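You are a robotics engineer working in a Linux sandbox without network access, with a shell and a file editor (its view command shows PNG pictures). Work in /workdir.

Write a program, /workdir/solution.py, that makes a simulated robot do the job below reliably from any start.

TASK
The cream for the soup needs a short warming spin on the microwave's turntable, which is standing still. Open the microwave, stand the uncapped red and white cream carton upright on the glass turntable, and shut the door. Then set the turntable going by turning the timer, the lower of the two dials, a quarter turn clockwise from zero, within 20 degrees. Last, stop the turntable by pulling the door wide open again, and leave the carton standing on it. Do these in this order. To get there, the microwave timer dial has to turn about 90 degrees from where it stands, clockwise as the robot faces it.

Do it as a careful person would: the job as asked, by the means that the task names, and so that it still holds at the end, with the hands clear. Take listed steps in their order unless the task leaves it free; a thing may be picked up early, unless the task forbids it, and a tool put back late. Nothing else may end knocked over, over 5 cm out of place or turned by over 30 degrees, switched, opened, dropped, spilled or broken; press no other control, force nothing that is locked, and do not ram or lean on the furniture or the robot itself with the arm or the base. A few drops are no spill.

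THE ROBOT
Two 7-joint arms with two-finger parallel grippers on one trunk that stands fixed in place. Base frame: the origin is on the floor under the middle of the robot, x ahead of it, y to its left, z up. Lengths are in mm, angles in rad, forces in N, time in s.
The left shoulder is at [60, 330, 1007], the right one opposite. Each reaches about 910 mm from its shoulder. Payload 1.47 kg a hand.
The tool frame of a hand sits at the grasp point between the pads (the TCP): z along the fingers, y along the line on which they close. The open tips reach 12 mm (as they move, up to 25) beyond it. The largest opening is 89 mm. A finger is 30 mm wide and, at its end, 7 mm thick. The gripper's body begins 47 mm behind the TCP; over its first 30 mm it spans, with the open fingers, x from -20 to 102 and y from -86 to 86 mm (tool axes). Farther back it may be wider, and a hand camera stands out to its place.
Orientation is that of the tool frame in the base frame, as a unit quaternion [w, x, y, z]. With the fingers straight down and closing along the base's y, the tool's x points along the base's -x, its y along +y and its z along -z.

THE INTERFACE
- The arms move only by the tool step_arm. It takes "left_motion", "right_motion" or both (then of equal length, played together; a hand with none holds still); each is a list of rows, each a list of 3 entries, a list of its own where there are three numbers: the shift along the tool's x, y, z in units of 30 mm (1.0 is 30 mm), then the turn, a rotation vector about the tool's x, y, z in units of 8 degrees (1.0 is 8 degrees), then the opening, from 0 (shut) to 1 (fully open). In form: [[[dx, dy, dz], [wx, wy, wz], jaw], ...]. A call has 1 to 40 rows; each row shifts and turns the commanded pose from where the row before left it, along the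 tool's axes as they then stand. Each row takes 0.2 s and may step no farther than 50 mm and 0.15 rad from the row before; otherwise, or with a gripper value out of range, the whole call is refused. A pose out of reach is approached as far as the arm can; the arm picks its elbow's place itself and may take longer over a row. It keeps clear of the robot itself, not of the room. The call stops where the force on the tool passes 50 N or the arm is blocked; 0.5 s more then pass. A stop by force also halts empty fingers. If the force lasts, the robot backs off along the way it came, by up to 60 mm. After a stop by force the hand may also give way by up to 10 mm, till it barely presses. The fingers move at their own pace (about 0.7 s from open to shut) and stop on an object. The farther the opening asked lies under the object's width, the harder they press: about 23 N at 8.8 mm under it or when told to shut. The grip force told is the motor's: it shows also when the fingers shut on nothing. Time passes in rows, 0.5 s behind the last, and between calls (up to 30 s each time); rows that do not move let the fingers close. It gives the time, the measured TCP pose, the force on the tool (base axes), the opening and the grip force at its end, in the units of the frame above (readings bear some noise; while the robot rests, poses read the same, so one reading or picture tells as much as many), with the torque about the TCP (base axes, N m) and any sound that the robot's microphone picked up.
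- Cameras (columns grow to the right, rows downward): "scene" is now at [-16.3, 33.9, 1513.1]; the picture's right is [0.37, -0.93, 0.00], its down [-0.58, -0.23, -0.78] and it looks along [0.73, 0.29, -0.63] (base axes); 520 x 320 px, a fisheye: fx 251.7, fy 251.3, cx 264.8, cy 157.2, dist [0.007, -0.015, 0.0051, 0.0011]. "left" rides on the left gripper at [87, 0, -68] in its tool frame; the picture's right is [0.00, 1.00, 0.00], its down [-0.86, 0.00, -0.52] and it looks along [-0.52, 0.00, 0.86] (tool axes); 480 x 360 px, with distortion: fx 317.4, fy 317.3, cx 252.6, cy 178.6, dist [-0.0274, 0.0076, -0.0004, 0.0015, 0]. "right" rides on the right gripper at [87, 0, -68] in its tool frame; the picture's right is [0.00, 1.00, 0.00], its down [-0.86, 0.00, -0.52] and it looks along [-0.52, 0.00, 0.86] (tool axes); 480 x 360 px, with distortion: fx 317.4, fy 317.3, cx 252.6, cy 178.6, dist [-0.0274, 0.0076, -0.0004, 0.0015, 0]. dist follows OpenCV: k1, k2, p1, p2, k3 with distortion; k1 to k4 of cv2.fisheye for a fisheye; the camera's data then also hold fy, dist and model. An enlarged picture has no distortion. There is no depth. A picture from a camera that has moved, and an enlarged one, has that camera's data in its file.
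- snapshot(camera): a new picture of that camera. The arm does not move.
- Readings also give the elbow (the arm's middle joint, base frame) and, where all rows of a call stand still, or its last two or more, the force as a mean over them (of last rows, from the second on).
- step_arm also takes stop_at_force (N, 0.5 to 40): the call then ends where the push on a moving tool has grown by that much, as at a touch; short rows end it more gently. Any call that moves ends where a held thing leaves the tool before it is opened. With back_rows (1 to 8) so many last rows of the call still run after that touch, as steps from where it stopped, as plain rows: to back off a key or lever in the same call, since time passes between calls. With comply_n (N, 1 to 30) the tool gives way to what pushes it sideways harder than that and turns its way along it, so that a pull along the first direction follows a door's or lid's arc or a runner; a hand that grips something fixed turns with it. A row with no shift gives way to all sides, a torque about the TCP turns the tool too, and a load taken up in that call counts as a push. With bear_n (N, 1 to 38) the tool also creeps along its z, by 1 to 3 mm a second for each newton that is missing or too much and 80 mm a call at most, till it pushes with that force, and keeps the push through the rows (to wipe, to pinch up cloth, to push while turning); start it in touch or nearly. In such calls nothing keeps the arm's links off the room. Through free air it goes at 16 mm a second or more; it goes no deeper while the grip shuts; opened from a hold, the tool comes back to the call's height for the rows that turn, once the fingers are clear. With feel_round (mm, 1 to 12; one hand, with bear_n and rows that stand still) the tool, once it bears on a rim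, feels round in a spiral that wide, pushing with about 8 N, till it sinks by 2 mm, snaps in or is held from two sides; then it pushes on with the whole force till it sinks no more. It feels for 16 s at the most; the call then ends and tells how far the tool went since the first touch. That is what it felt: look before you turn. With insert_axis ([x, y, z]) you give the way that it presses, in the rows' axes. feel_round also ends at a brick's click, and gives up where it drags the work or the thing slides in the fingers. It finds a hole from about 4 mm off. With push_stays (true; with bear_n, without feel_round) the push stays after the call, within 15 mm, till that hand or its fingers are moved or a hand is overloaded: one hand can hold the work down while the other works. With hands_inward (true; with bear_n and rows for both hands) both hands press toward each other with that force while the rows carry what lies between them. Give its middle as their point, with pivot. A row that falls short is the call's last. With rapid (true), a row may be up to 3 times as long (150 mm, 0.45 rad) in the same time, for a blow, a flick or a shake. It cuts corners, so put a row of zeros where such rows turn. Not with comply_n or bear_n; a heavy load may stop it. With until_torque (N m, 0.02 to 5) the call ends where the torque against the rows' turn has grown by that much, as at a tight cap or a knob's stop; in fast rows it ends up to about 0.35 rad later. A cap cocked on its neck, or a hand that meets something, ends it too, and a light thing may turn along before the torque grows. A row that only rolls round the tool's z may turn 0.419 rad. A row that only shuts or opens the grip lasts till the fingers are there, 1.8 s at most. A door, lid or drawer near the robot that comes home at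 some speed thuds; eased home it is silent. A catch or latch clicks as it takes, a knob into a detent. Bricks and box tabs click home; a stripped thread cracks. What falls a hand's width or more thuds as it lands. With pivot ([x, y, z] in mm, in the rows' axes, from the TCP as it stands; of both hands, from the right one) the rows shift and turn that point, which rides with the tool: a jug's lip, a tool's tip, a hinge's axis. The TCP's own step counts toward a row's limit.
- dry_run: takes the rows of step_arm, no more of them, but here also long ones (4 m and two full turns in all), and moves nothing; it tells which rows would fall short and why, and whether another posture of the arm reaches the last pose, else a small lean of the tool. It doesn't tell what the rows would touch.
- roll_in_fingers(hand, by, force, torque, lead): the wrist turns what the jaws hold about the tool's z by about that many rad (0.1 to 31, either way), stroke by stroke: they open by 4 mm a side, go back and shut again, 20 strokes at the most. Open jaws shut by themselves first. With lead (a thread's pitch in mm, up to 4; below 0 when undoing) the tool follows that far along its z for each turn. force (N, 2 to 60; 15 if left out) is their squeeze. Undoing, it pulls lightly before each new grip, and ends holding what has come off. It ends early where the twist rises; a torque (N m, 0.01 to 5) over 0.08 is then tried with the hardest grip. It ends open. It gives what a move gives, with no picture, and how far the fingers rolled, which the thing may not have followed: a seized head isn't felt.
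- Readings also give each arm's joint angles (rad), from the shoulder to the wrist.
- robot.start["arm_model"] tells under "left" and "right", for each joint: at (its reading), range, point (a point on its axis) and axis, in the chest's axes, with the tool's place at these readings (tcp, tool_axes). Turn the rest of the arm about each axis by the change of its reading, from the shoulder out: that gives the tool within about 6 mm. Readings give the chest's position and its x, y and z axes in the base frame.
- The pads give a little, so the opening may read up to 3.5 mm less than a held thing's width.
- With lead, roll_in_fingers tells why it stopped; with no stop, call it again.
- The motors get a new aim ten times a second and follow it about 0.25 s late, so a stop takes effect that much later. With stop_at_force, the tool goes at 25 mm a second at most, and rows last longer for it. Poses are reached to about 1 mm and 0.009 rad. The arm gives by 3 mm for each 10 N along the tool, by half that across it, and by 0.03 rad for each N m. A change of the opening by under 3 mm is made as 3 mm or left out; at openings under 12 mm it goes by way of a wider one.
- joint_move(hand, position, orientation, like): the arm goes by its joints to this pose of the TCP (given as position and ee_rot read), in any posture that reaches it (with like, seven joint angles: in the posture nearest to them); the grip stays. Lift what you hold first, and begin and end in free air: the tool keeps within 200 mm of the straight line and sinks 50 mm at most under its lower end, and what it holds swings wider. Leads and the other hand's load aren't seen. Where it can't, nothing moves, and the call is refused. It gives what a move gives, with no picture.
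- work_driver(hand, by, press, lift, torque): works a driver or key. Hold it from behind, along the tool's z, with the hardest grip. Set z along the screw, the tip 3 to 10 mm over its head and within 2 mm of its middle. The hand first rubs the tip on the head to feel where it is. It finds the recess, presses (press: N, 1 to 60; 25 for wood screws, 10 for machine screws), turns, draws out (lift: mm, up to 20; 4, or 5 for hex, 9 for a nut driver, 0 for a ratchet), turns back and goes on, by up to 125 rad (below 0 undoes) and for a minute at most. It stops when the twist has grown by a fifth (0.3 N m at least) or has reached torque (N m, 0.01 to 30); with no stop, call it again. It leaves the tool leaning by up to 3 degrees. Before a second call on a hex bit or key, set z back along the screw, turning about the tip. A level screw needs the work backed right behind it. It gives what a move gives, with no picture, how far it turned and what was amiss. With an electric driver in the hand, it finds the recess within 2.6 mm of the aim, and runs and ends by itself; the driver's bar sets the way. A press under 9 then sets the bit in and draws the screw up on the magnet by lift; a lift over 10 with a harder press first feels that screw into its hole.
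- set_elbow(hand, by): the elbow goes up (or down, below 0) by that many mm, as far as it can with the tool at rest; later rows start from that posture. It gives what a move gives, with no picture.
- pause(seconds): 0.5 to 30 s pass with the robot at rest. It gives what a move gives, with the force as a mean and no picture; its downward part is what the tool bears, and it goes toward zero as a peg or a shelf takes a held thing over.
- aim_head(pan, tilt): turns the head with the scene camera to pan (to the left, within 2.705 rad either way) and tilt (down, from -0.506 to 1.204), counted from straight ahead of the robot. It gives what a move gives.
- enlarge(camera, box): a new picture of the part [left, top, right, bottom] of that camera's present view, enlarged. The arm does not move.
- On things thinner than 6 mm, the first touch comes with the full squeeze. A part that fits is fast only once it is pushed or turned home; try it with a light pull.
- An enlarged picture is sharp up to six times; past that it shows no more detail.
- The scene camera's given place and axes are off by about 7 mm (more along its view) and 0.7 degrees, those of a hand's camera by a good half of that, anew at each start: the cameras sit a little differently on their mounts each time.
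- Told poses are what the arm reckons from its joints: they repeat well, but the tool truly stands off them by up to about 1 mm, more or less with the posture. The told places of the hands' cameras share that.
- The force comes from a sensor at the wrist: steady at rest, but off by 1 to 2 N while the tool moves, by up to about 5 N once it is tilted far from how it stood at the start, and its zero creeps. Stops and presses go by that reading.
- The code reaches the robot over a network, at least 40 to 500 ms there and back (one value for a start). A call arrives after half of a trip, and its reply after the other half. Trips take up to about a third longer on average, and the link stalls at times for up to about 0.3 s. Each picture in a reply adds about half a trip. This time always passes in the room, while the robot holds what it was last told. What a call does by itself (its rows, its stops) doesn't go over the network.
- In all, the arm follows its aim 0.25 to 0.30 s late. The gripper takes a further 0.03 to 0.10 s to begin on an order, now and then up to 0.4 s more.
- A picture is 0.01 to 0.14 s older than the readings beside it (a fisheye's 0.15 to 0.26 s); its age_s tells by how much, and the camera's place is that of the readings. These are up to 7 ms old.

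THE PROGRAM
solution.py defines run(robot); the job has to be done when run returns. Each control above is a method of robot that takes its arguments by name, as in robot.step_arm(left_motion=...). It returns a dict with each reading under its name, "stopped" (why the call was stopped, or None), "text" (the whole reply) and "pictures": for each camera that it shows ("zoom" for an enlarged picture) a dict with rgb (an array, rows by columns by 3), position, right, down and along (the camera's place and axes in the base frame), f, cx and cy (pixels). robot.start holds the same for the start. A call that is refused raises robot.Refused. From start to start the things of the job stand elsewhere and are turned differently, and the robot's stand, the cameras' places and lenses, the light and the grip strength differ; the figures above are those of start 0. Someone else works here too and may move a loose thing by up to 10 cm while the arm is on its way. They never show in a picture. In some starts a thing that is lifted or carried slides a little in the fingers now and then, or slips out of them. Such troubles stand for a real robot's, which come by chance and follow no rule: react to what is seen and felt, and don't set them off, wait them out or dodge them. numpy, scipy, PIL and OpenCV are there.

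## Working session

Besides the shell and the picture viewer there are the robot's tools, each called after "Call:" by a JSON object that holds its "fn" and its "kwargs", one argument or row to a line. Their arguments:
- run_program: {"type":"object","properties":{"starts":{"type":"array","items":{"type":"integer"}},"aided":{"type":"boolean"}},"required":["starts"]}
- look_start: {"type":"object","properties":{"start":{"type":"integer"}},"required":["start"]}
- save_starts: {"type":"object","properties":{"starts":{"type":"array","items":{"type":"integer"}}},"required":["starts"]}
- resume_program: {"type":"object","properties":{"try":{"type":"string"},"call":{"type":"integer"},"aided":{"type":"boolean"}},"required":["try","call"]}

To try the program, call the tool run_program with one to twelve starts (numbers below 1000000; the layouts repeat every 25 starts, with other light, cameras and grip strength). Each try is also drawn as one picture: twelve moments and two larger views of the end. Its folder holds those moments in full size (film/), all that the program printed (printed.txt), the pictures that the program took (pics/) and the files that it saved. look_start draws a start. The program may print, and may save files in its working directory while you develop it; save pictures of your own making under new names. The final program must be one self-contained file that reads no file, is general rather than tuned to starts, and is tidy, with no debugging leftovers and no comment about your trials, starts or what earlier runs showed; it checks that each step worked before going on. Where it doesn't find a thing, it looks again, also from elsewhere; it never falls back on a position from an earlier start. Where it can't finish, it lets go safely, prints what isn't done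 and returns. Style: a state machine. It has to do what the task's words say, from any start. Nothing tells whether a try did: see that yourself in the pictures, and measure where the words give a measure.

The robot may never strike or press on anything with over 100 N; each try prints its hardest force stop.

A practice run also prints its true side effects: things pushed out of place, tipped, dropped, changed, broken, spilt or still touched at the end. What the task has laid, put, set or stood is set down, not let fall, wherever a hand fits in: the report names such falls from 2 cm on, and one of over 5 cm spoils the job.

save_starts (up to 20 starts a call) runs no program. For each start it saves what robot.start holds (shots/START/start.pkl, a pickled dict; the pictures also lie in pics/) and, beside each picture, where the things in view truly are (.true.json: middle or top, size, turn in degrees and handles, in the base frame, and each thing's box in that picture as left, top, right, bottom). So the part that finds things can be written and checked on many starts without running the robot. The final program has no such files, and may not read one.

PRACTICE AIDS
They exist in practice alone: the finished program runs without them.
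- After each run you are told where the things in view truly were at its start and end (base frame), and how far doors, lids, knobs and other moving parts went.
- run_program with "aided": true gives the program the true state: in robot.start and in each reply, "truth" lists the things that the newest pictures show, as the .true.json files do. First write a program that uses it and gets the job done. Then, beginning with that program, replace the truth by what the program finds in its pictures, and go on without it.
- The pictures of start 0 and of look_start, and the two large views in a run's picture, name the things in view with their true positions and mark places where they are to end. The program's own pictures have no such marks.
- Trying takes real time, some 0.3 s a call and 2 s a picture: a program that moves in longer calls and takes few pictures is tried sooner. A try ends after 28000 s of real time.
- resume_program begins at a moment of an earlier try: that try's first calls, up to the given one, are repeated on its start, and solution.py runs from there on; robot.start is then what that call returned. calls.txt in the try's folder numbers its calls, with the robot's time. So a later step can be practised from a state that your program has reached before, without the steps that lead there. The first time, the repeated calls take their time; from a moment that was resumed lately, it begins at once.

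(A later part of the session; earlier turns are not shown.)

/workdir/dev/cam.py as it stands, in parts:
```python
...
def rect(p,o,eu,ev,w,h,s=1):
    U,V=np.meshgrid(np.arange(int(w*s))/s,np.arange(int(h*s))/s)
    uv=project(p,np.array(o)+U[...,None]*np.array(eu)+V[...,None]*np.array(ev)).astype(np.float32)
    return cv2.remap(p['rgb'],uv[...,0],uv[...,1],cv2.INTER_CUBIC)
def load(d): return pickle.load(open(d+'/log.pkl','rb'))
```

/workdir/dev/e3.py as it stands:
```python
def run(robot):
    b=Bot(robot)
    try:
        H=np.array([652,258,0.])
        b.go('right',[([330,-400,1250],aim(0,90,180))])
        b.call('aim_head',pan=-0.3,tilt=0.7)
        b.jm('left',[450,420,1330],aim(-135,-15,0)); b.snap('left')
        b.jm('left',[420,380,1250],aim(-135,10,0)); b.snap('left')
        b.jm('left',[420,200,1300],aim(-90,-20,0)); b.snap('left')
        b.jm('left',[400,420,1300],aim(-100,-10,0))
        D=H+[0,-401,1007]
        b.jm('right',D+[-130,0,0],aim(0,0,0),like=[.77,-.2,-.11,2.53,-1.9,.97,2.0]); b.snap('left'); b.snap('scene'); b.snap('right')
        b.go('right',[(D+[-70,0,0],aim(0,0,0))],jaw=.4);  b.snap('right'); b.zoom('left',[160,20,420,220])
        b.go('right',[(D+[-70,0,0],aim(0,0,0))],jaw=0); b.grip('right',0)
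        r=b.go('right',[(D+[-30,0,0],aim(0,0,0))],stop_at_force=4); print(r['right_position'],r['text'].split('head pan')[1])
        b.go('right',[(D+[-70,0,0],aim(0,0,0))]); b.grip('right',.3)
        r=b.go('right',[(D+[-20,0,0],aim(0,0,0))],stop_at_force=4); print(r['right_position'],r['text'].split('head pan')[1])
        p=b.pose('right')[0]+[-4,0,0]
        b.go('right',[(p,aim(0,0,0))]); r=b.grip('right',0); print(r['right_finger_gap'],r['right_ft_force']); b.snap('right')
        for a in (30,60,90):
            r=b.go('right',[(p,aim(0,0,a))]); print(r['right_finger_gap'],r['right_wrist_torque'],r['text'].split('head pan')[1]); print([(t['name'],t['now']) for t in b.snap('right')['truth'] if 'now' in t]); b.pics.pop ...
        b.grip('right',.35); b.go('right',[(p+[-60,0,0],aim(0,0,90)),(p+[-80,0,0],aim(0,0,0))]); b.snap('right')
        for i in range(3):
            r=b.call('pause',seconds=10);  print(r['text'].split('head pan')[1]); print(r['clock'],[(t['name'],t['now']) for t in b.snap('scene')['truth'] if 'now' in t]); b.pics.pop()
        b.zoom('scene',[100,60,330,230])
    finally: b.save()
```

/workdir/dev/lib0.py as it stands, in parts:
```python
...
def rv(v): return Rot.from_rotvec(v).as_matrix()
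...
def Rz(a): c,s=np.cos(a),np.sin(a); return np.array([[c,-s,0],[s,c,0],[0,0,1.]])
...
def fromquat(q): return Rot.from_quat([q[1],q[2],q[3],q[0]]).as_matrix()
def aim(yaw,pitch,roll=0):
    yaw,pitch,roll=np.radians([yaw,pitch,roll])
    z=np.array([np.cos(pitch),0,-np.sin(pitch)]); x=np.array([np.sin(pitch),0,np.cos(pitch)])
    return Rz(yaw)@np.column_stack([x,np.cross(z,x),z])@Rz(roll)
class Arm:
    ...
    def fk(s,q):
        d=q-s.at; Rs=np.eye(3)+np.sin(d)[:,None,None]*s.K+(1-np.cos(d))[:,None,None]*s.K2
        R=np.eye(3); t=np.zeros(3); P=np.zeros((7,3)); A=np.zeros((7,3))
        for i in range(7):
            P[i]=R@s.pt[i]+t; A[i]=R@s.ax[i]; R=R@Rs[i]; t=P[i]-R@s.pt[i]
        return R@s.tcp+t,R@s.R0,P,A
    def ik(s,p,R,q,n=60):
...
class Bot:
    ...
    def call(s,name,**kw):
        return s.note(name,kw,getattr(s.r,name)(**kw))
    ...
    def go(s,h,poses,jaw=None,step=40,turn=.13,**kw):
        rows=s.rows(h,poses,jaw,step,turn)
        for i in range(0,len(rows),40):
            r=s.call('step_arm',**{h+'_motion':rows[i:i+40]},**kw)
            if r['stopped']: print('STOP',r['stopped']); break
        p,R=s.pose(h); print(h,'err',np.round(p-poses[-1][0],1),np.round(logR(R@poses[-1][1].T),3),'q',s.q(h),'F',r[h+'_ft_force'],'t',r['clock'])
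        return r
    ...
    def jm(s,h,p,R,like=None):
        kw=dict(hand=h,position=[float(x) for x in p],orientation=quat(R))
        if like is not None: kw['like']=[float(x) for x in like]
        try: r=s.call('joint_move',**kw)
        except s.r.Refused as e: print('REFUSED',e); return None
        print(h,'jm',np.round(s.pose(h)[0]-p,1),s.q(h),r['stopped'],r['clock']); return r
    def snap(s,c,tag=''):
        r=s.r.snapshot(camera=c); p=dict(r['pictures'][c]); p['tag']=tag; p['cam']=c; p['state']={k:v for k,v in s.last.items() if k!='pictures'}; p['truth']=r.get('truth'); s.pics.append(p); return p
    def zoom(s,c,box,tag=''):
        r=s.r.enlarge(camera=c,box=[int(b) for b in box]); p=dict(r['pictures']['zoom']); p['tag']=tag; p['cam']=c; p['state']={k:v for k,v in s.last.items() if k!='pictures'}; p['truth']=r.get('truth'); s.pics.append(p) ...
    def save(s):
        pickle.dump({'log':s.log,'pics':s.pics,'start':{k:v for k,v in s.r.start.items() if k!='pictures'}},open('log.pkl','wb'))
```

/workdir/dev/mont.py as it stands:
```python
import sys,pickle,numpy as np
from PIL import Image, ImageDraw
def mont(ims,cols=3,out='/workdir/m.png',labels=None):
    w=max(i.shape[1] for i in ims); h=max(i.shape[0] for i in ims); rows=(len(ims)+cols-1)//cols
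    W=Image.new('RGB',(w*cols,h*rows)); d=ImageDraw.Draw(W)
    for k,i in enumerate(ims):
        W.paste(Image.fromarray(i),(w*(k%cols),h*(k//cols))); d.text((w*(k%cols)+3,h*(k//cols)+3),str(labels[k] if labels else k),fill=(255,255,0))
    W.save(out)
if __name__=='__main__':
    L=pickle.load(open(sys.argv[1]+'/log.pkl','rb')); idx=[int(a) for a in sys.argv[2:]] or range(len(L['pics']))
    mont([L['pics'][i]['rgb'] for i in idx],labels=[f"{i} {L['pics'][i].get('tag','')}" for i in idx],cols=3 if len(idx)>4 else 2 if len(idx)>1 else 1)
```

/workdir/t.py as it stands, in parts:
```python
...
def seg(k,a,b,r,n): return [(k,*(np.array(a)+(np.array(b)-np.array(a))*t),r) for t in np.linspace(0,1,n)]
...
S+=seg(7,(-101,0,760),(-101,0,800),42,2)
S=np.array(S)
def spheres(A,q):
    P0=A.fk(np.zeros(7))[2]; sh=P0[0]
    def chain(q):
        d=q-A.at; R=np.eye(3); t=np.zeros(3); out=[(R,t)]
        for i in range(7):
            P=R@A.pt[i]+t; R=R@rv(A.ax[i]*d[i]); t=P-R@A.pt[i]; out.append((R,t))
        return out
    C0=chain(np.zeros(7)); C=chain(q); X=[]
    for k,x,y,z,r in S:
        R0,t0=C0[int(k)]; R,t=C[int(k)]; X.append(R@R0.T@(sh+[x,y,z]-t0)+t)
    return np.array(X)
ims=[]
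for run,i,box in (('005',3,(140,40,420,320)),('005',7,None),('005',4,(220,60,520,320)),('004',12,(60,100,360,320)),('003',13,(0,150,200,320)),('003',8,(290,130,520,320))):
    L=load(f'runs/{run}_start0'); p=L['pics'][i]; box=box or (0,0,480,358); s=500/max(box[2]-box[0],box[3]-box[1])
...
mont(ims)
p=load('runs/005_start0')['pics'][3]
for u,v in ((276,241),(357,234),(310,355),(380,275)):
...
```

View /workdir/m.png

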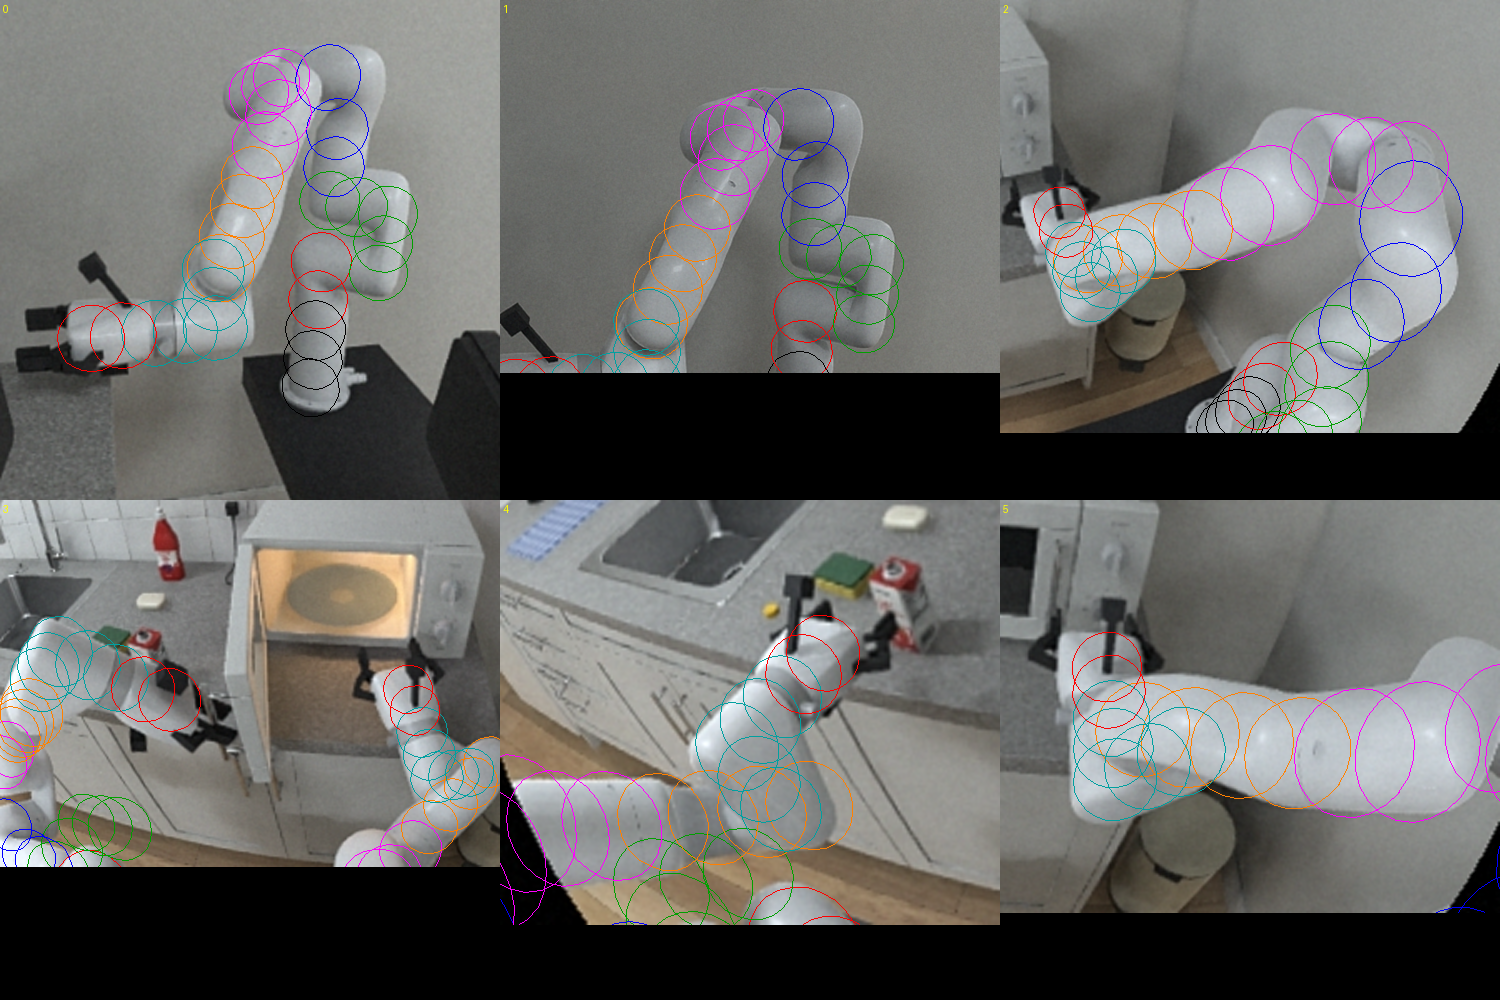

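```bash
cd /workdir; python3 - <<'E'
s=open('t.py').read()
a=s.index('S=seg(0'); b=s.index('S=np.array(S)')
s=s[:a]+'''S=seg(0,(0,0,-250),(0,0,-130),52,3)+seg(1,(0,0,-70),(0,0,0),50,2)+seg(2,(0,85,0),(0,85,100),48,3)+seg(2,(0,45,100),(0,0,105),48,2)+seg(3,(0,0,160),(15,10,220),48,2)+seg(3,(52,25,293),(52,-15,293),48,2)
S+=seg(4,(52,-70,293),(-20,-65,320),45,3)+seg(4,(-25,0,350),(-25,0,450),46,3)+seg(5,(-25,0,500),(-25,50,590),42,3)+seg(5,(-25,55,635),(-25,55,635),40,1)+seg(6,(-25,-10,635),(-101,0,625),44,3)+seg(6,(-101,0,680),(-101,0,720),42,2)
S+=seg(7,(-101,0,760),(-101,0,800),44,2)
'''+s[b:]
s=s.replace("sh+[x,y,z]","sh+[x,y*(-1 if sh[1]>0 else 1),z]").replace("('005',7,None)","('005',7,None)")
s=s[:s.index("p=load('runs/005")]
open('t.py','w').write(s)
E
python3 t.py
```

```text
(no output)
```

View /workdir/m.png

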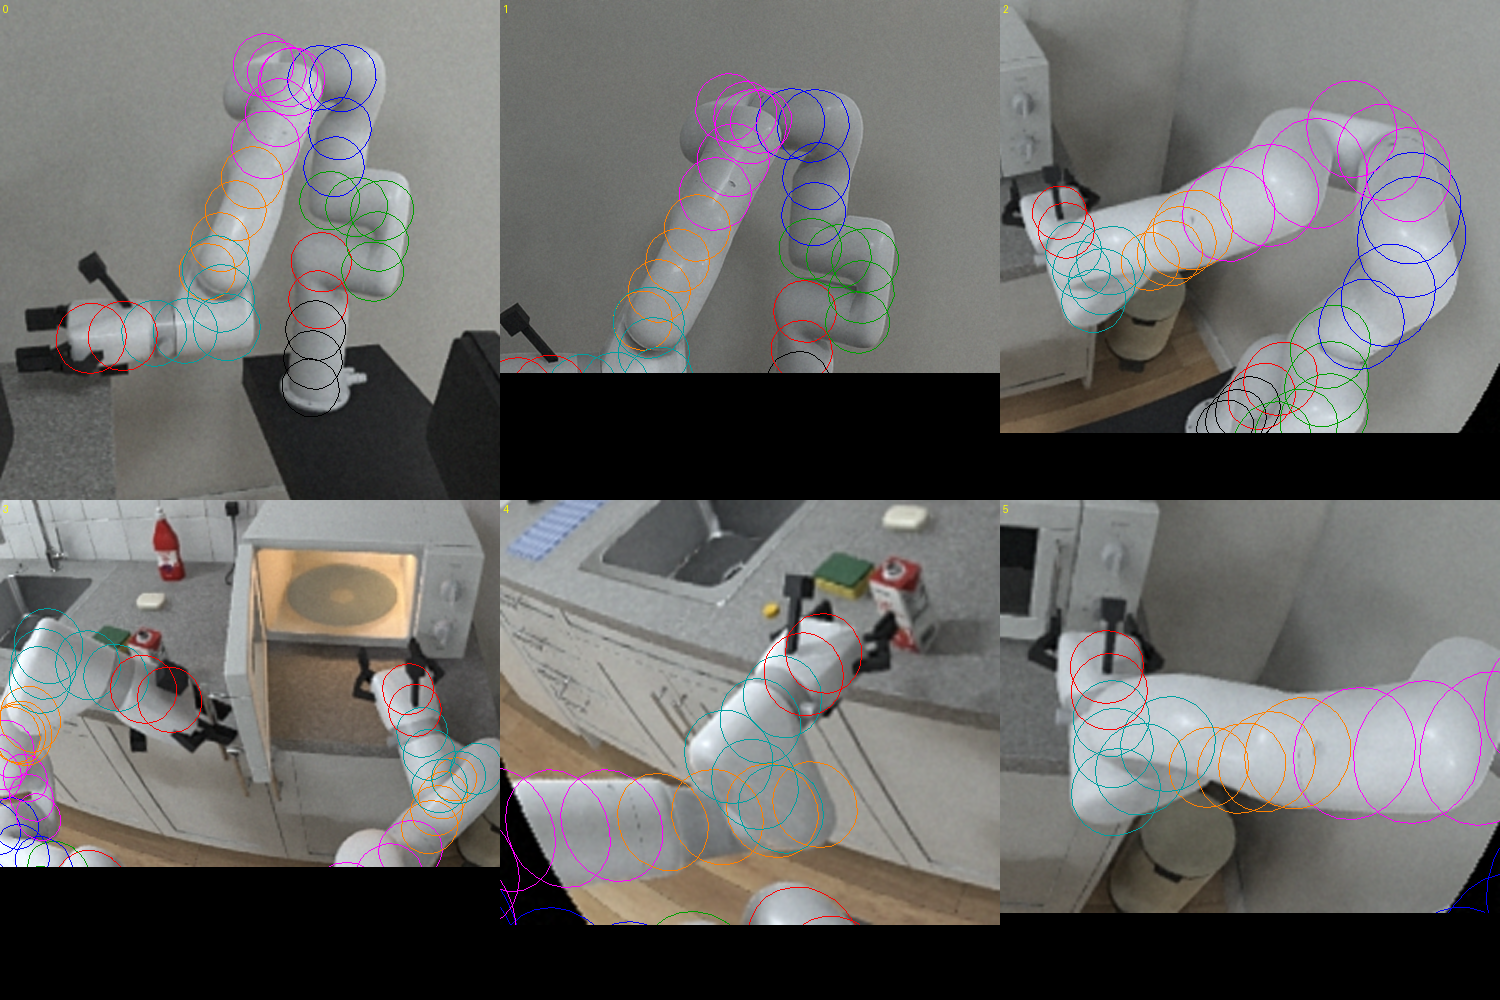

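```bash
cd /workdir; cat > dev/e4.py <<'E'
def run(robot):
    b=Bot(robot)
    try:
        A=Arm(robot.start,'right'); b.call('aim_head',pan=-0.9,tilt=0.1)
        b.jm('left',[400,420,1300],aim(-100,-10,0))
        b.go('left',[([360,330,1350],aim(-100,-32,0))])
        for q in ([0,.3,0,.6,0,.3,0],[0,.3,1.57,.6,0,.3,1.57],[0,.3,-1.57,.6,0,.3,0]):
            p,R,_,_=A.fk(np.array(q)); b.jm('right',p,R,like=q); b.snap('left'); b.zoom('left',[140,0,380,360])
    finally: b.save()
E
cat dev/lib0.py dev/e4.py > solution.py
```

```text
(no output)
```

Call:
{"fn": "run_program", "kwargs": {
  "starts": [0]
}}

```text
start 0: the program ran to its end; ended at 19 s after 12 calls; force stops 0; side effects: none; picture: runs/006_start0/film.png
truly, at the start (base frame, mm): microwave door middle [666.0, 86.0, 1051.0], turned to 0.0 degrees (shut 0.0, open 100.0); light cream carton middle [534.0, 443.0, 976.0], turned -101.0 degrees; microwave plate top [831.0, 78.0, 962.0], turned -90.0 degrees; microwave timer dial middle [638.0, -143.0, 1007.0], turned to 0.0 degrees (shut 0.0, open 300.0)
truly, at the end (base frame, mm): microwave door middle [666.0, 86.0, 1051.0], turned to 0.0 degrees (shut 0.0, open 100.0); microwave timer dial middle [638.0, -143.0, 1007.0], turned to 0.0 degrees (shut 0.0, open 300.0)
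truly, parts that move: microwave door turns from 0 (shut) to 100 (open) degrees: 0 at the start, 0 to 0 on the way, 0 at the end; microwave timer dial turns from 0 (shut) to 300 (open) degrees: 0 at the start, 0 to 0 on the way, 0 at the end
left jm [0.4 0.7 0.3] [-0.635  0.216 -0.239  1.609  1.532  2.634 -1.772] None 5.0
left err [-0.9 -1.3  0. ] [-0.003 -0.    -0.002] q [-0.532 -0.178 -0.152  2.21   1.873  2.506 -1.609] F [-0.5, 0.2, 0.1] t 6.4
right jm [-0.1 -0.2 -0.7] [ 0.017  0.295 -0.03   0.609  0.028  0.3   -0.016] None 10.0
right jm [-0.8 -0.7 -0.3] [-0.016  0.279  1.538  0.607  0.082  0.3    1.541] None 13.2
right jm [ 0.1  0.6 -0.3] [ 0.005  0.284 -1.534  0.602 -0.079  0.302  0.038] None 18.1
```

```bash
cd /workdir; cp t.py dev/overlay.py; python3 - <<'E'
s=open('t.py').read()
a=s.index('ims=[]')
s=s[:a]+'''
L=load('runs/006_start0'); A=Arm(L['start'],'right'); ims=[]
for i in (1,3,5):
    p=L['pics'][i]; q=np.array(p['state']['right_joint angles']); _,_,P,Ax=A.fk(q)
    # forearm frame
    z=Ax[4]; y=Ax[3]; x=np.cross(y,z); o=P[3]
    e=x if i==1 else y
    im=rect(p,o+z*650-e*200,e,-z,400,900,1).copy(); im=np.clip(im*1.4,0,255).astype(np.uint8)
    for k in range(-200,200,50): cv2.line(im,(200+k,0),(200+k,900),(255,0,0) if k==0 else (90,90,255)); cv2.putText(im,str(k+(52 if i==1 else 0)),(200+k,12),0,.4,(255,0,0))
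    for k in range(-200,650,100): cv2.line(im,(0,650-k),(400,650-k),(90,90,255)); cv2.putText(im,str(k+293),(0,650-k),0,.4,(255,0,0))
    ims.append(im)
mont(ims)
'''
open('t.py','w').write(s)
E
python3 t.py
```

```text
(no output)
```

View /workdir/m.png

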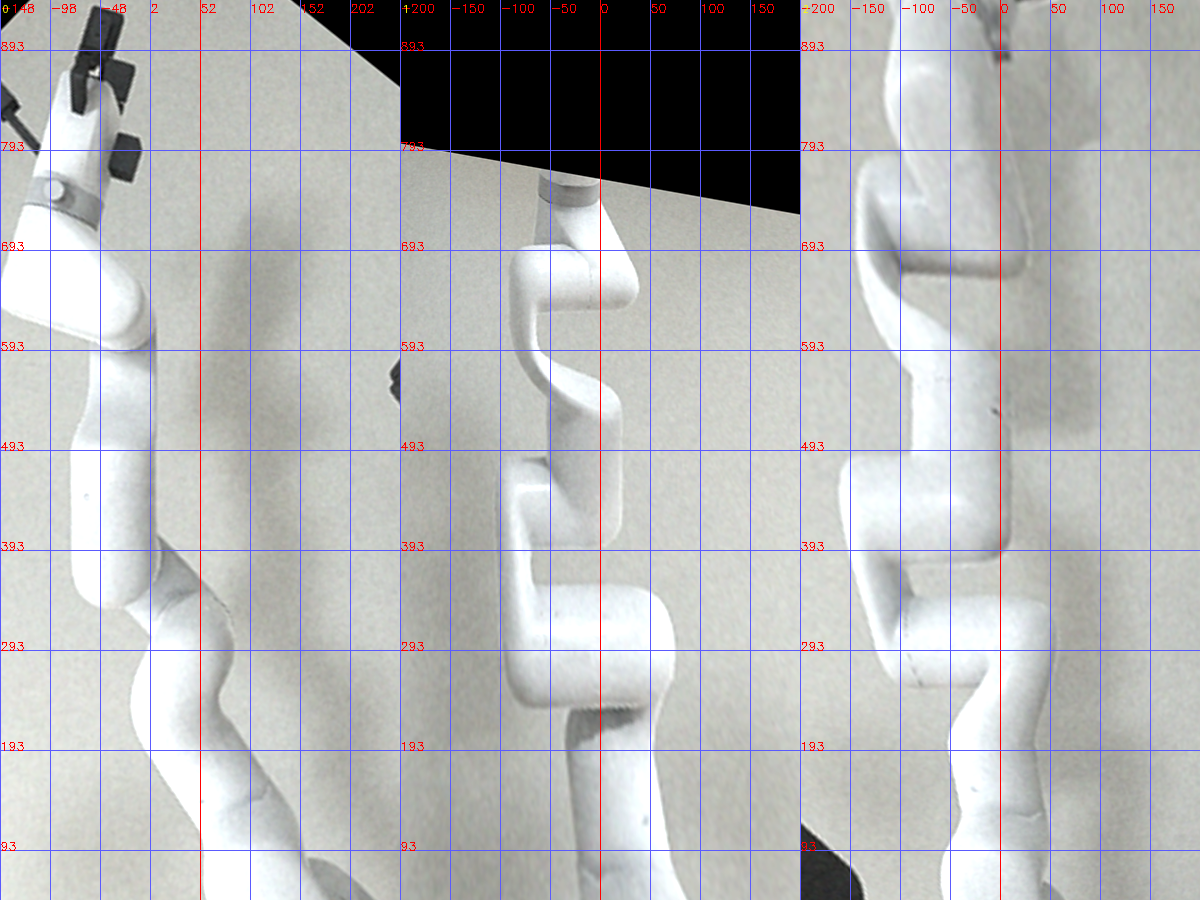

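```bash
cd /workdir; cat > dev/elb.py <<'E'
import sys; sys.path.insert(0,'dev')
from cam import *; from lib0 import *
np.set_printoptions(precision=2,suppress=True,linewidth=200)
for d in sys.argv[1:]:
  L=load(d); prev=L['start']; arms={h:Arm(L['start'],h) for h in('left','right')}
  for name,kw,r in L['log']:
    for h in arms:
        if name=='step_arm' and h+'_motion' in kw and len(kw[h+'_motion'])>1 and not r['stopped']:
            A=arms[h]; q=np.array(prev[h+'_joint angles']); q0=q.copy(); p,R,_,_=A.fk(q); sm=9; mg=9
            for d,w,j in kw[h+'_motion']:
                for k in range(4):
                    pass
                p=p+R@np.array(d)*30; R=R@rv(np.array(w)*np.radians(8)); q,ok=A.ik(p,R,q)
                pp,RR,P,Ax=A.fk(q); sm=min(sm,np.linalg.svd(np.vstack([np.cross(Ax,pp-P).T/300,Ax.T]))[1][-1]); mg=min(mg,np.minimum(q-A.rng[:,0],A.rng[:,1]-q).min())
            qq=np.array(r[h+'_joint angles']); print(h,len(kw[h+'_motion']),ok,'sig %.2f marg %.2f'%(sm,mg),'real',qq,'real-pred',qq-q,'elb %.0f'%np.linalg.norm(A.fk(q)[2][3]-r[h+'_elbow']))
    prev=r
E
python3 dev/elb.py runs/004_start0 runs/005_start0 runs/006_start0
```

```text
right 8 True sig 0.38 marg 0.19 real [ 0.97 -0.68 -0.57  1.6  -0.4   2.09 -2.85] real-pred [ 0.04 -0.02 -0.01 -0.   -0.01  0.01  0.02] elb 7
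left 9 True sig 0.22 marg 0.43 real [ 1.36 -0.04 -0.7   1.97 -0.41  0.47 -2.63] real-pred [-0.07  0.    0.06 -0.    0.01  0.01 -0.01] elb 1
left 3 True sig 0.20 marg 0.13 real [ 1.25  0.27 -0.67  1.86  0.    0.29 -2.92] real-pred [ 0.01  0.   -0.01  0.   -0.   -0.01  0.  ] elb 2
left 6 True sig 0.16 marg 0.46 real [ 1.4  -0.66 -0.73  2.55 -0.89  0.41 -2.59] real-pred [ 0.    0.01 -0.01 -0.   -0.01 -0.01  0.  ] elb 2
left 6 False sig 0.34 marg 0.02 real [ 1.44 -1.74 -0.8   2.76 -0.96  1.21 -3.06] real-pred [-0.05  0.04 -0.01  0.01  0.03 -0.06 -0.03] elb 18
left 5 False sig 0.43 marg 0.02 real [ 1.63 -2.03 -0.72  2.7  -1.03  1.55 -3.07] real-pred [-0.3  -0.03 -0.35  0.24 -0.04 -0.53 -0.04] elb 72
left 5 False sig 0.46 marg 0.02 real [ 1.62 -2.03 -0.72  2.7  -1.03  1.55 -3.07] real-pred [-1.16 -0.03 -1.18  0.61 -0.11 -1.16 -0.32] elb 262
right 4 True sig 0.31 marg 0.40 real [-1.04 -1.4   1.5   2.56 -0.04 -0.72  1.42] real-pred [-0.   -0.01 -0.   -0.   -0.01  0.    0.02] elb 3
right 3 False sig 0.21 marg 0.02 real [-1.16 -2.01  1.66  2.22  0.82 -0.4   1.25] real-pred [ 0.   -0.   -0.01  0.02 -0.07 -0.    0.06] elb 1
right 2 True sig 0.27 marg 0.15 real [-1.37 -1.72  1.79  2.37  0.71 -1.03  1.29] real-pred [-0.03  0.1   0.05 -0.02  0.03 -0.06 -0.12] elb 29
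right 8 True sig 0.38 marg 0.19 real [ 0.97 -0.68 -0.57  1.6  -0.4   2.1  -2.85] real-pred [ 0.04 -0.01 -0.01 -0.01 -0.01  0.01  0.02] elb 7
right 2 True sig 0.40 marg 0.29 real [ 0.86 -0.02 -0.33  2.5  -2.51  1.02  2.77] real-pred [-0.01  0.    0.01  0.   -0.01  0.    0.  ] elb 1
right 5 False sig 0.40 marg 0.02 real [-1.03  0.76  1.57  2.51 -2.74  1.35  2.75] real-pred [-1.51  0.73  1.55  0.07 -0.21  0.36 -0.29] elb 213
right 4 True sig 0.35 marg 0.02 real [-1.03  1.04  1.58  2.53 -2.88  1.44  3.05] real-pred [ 0.   -0.02 -0.    0.   -0.    0.    0.01] elb 4
right 5 False sig 0.40 marg 0.02 real [-1.03  1.46  1.58  2.54 -3.06  1.51  3.06] real-pred [ 0.01 -0.14  0.01 -0.01 -0.02  0.01  0.03] elb 42
right 15 True sig 0.31 marg 0.02 real [-1.05  1.48  1.59  2.57 -3.06  1.52  3.06] real-pred [ 0.11  0.56 -0.17 -0.19 -0.34 -0.03  0.95] elb 172
left 3 True sig 0.46 marg 0.51 real [-0.53 -0.18 -0.15  2.21  1.87  2.51 -1.61] real-pred [ 0.01 -0.   -0.    0.01  0.    0.    0.  ] elb 1
```

```bash
cd /workdir; cat > t.py <<'E'
import sys; sys.path.insert(0,'dev')
from cam import *; from lib0 import *
from mont import mont
def grid(im,s,x0,y0,sx=1,sy=-1,step=20):
    im=np.clip(im*1.4,0,255).astype(np.uint8); h,w=im.shape[:2]
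    for k in range(-300,300,step):
        u=int((k-x0)*sx*s); v=int((k-y0)*sy*s)
        if 0<=u<w: im[::4,u]=(255,0,0); cv2.putText(im,str(k),(u,h-4),0,.35,(255,255,0))
        if 0<=v<h: im[v,::4]=(255,0,0); cv2.putText(im,str(k),(0,v),0,.35,(255,255,0))
    return im
L=load('runs/005_start0'); p=L['pics'][3]; st=p['state']; P=np.array(st['right_position']); R=fromquat(st['right_ee_rot'])
a=grid(rect(p,P+R@[130,0,30],-R[:,2],-R[:,0],200,200,2.4),2.4,30,130,-1,-1)
p=L['pics'][7]; st=p['state']; P=np.array(st['right_position']); R=fromquat(st['right_ee_rot'])
b=grid(rect(p,P+R@[130,0,30],-R[:,2],-R[:,0],200,200,2.4),2.4,30,130,-1,-1)
p=load('runs/003_start0')['pics'][12]; Q=Rz(np.radians(-11)); C=np.array([534,443,910.])
c=grid(rect(p,C+Q@[50,50,118],-Q[:,1],-Q[:,0],100,100,4.8),4.8,50,50,-1,-1,10)
d=grid(rect(p,C+Q@[-28.5,50,140],-Q[:,1],[0,0,-1],100,150,3.2),3.2,50,140,-1,-1,10)
mont([b,c,d],cols=3)
E
python3 t.py
```

```text
(no output)
```

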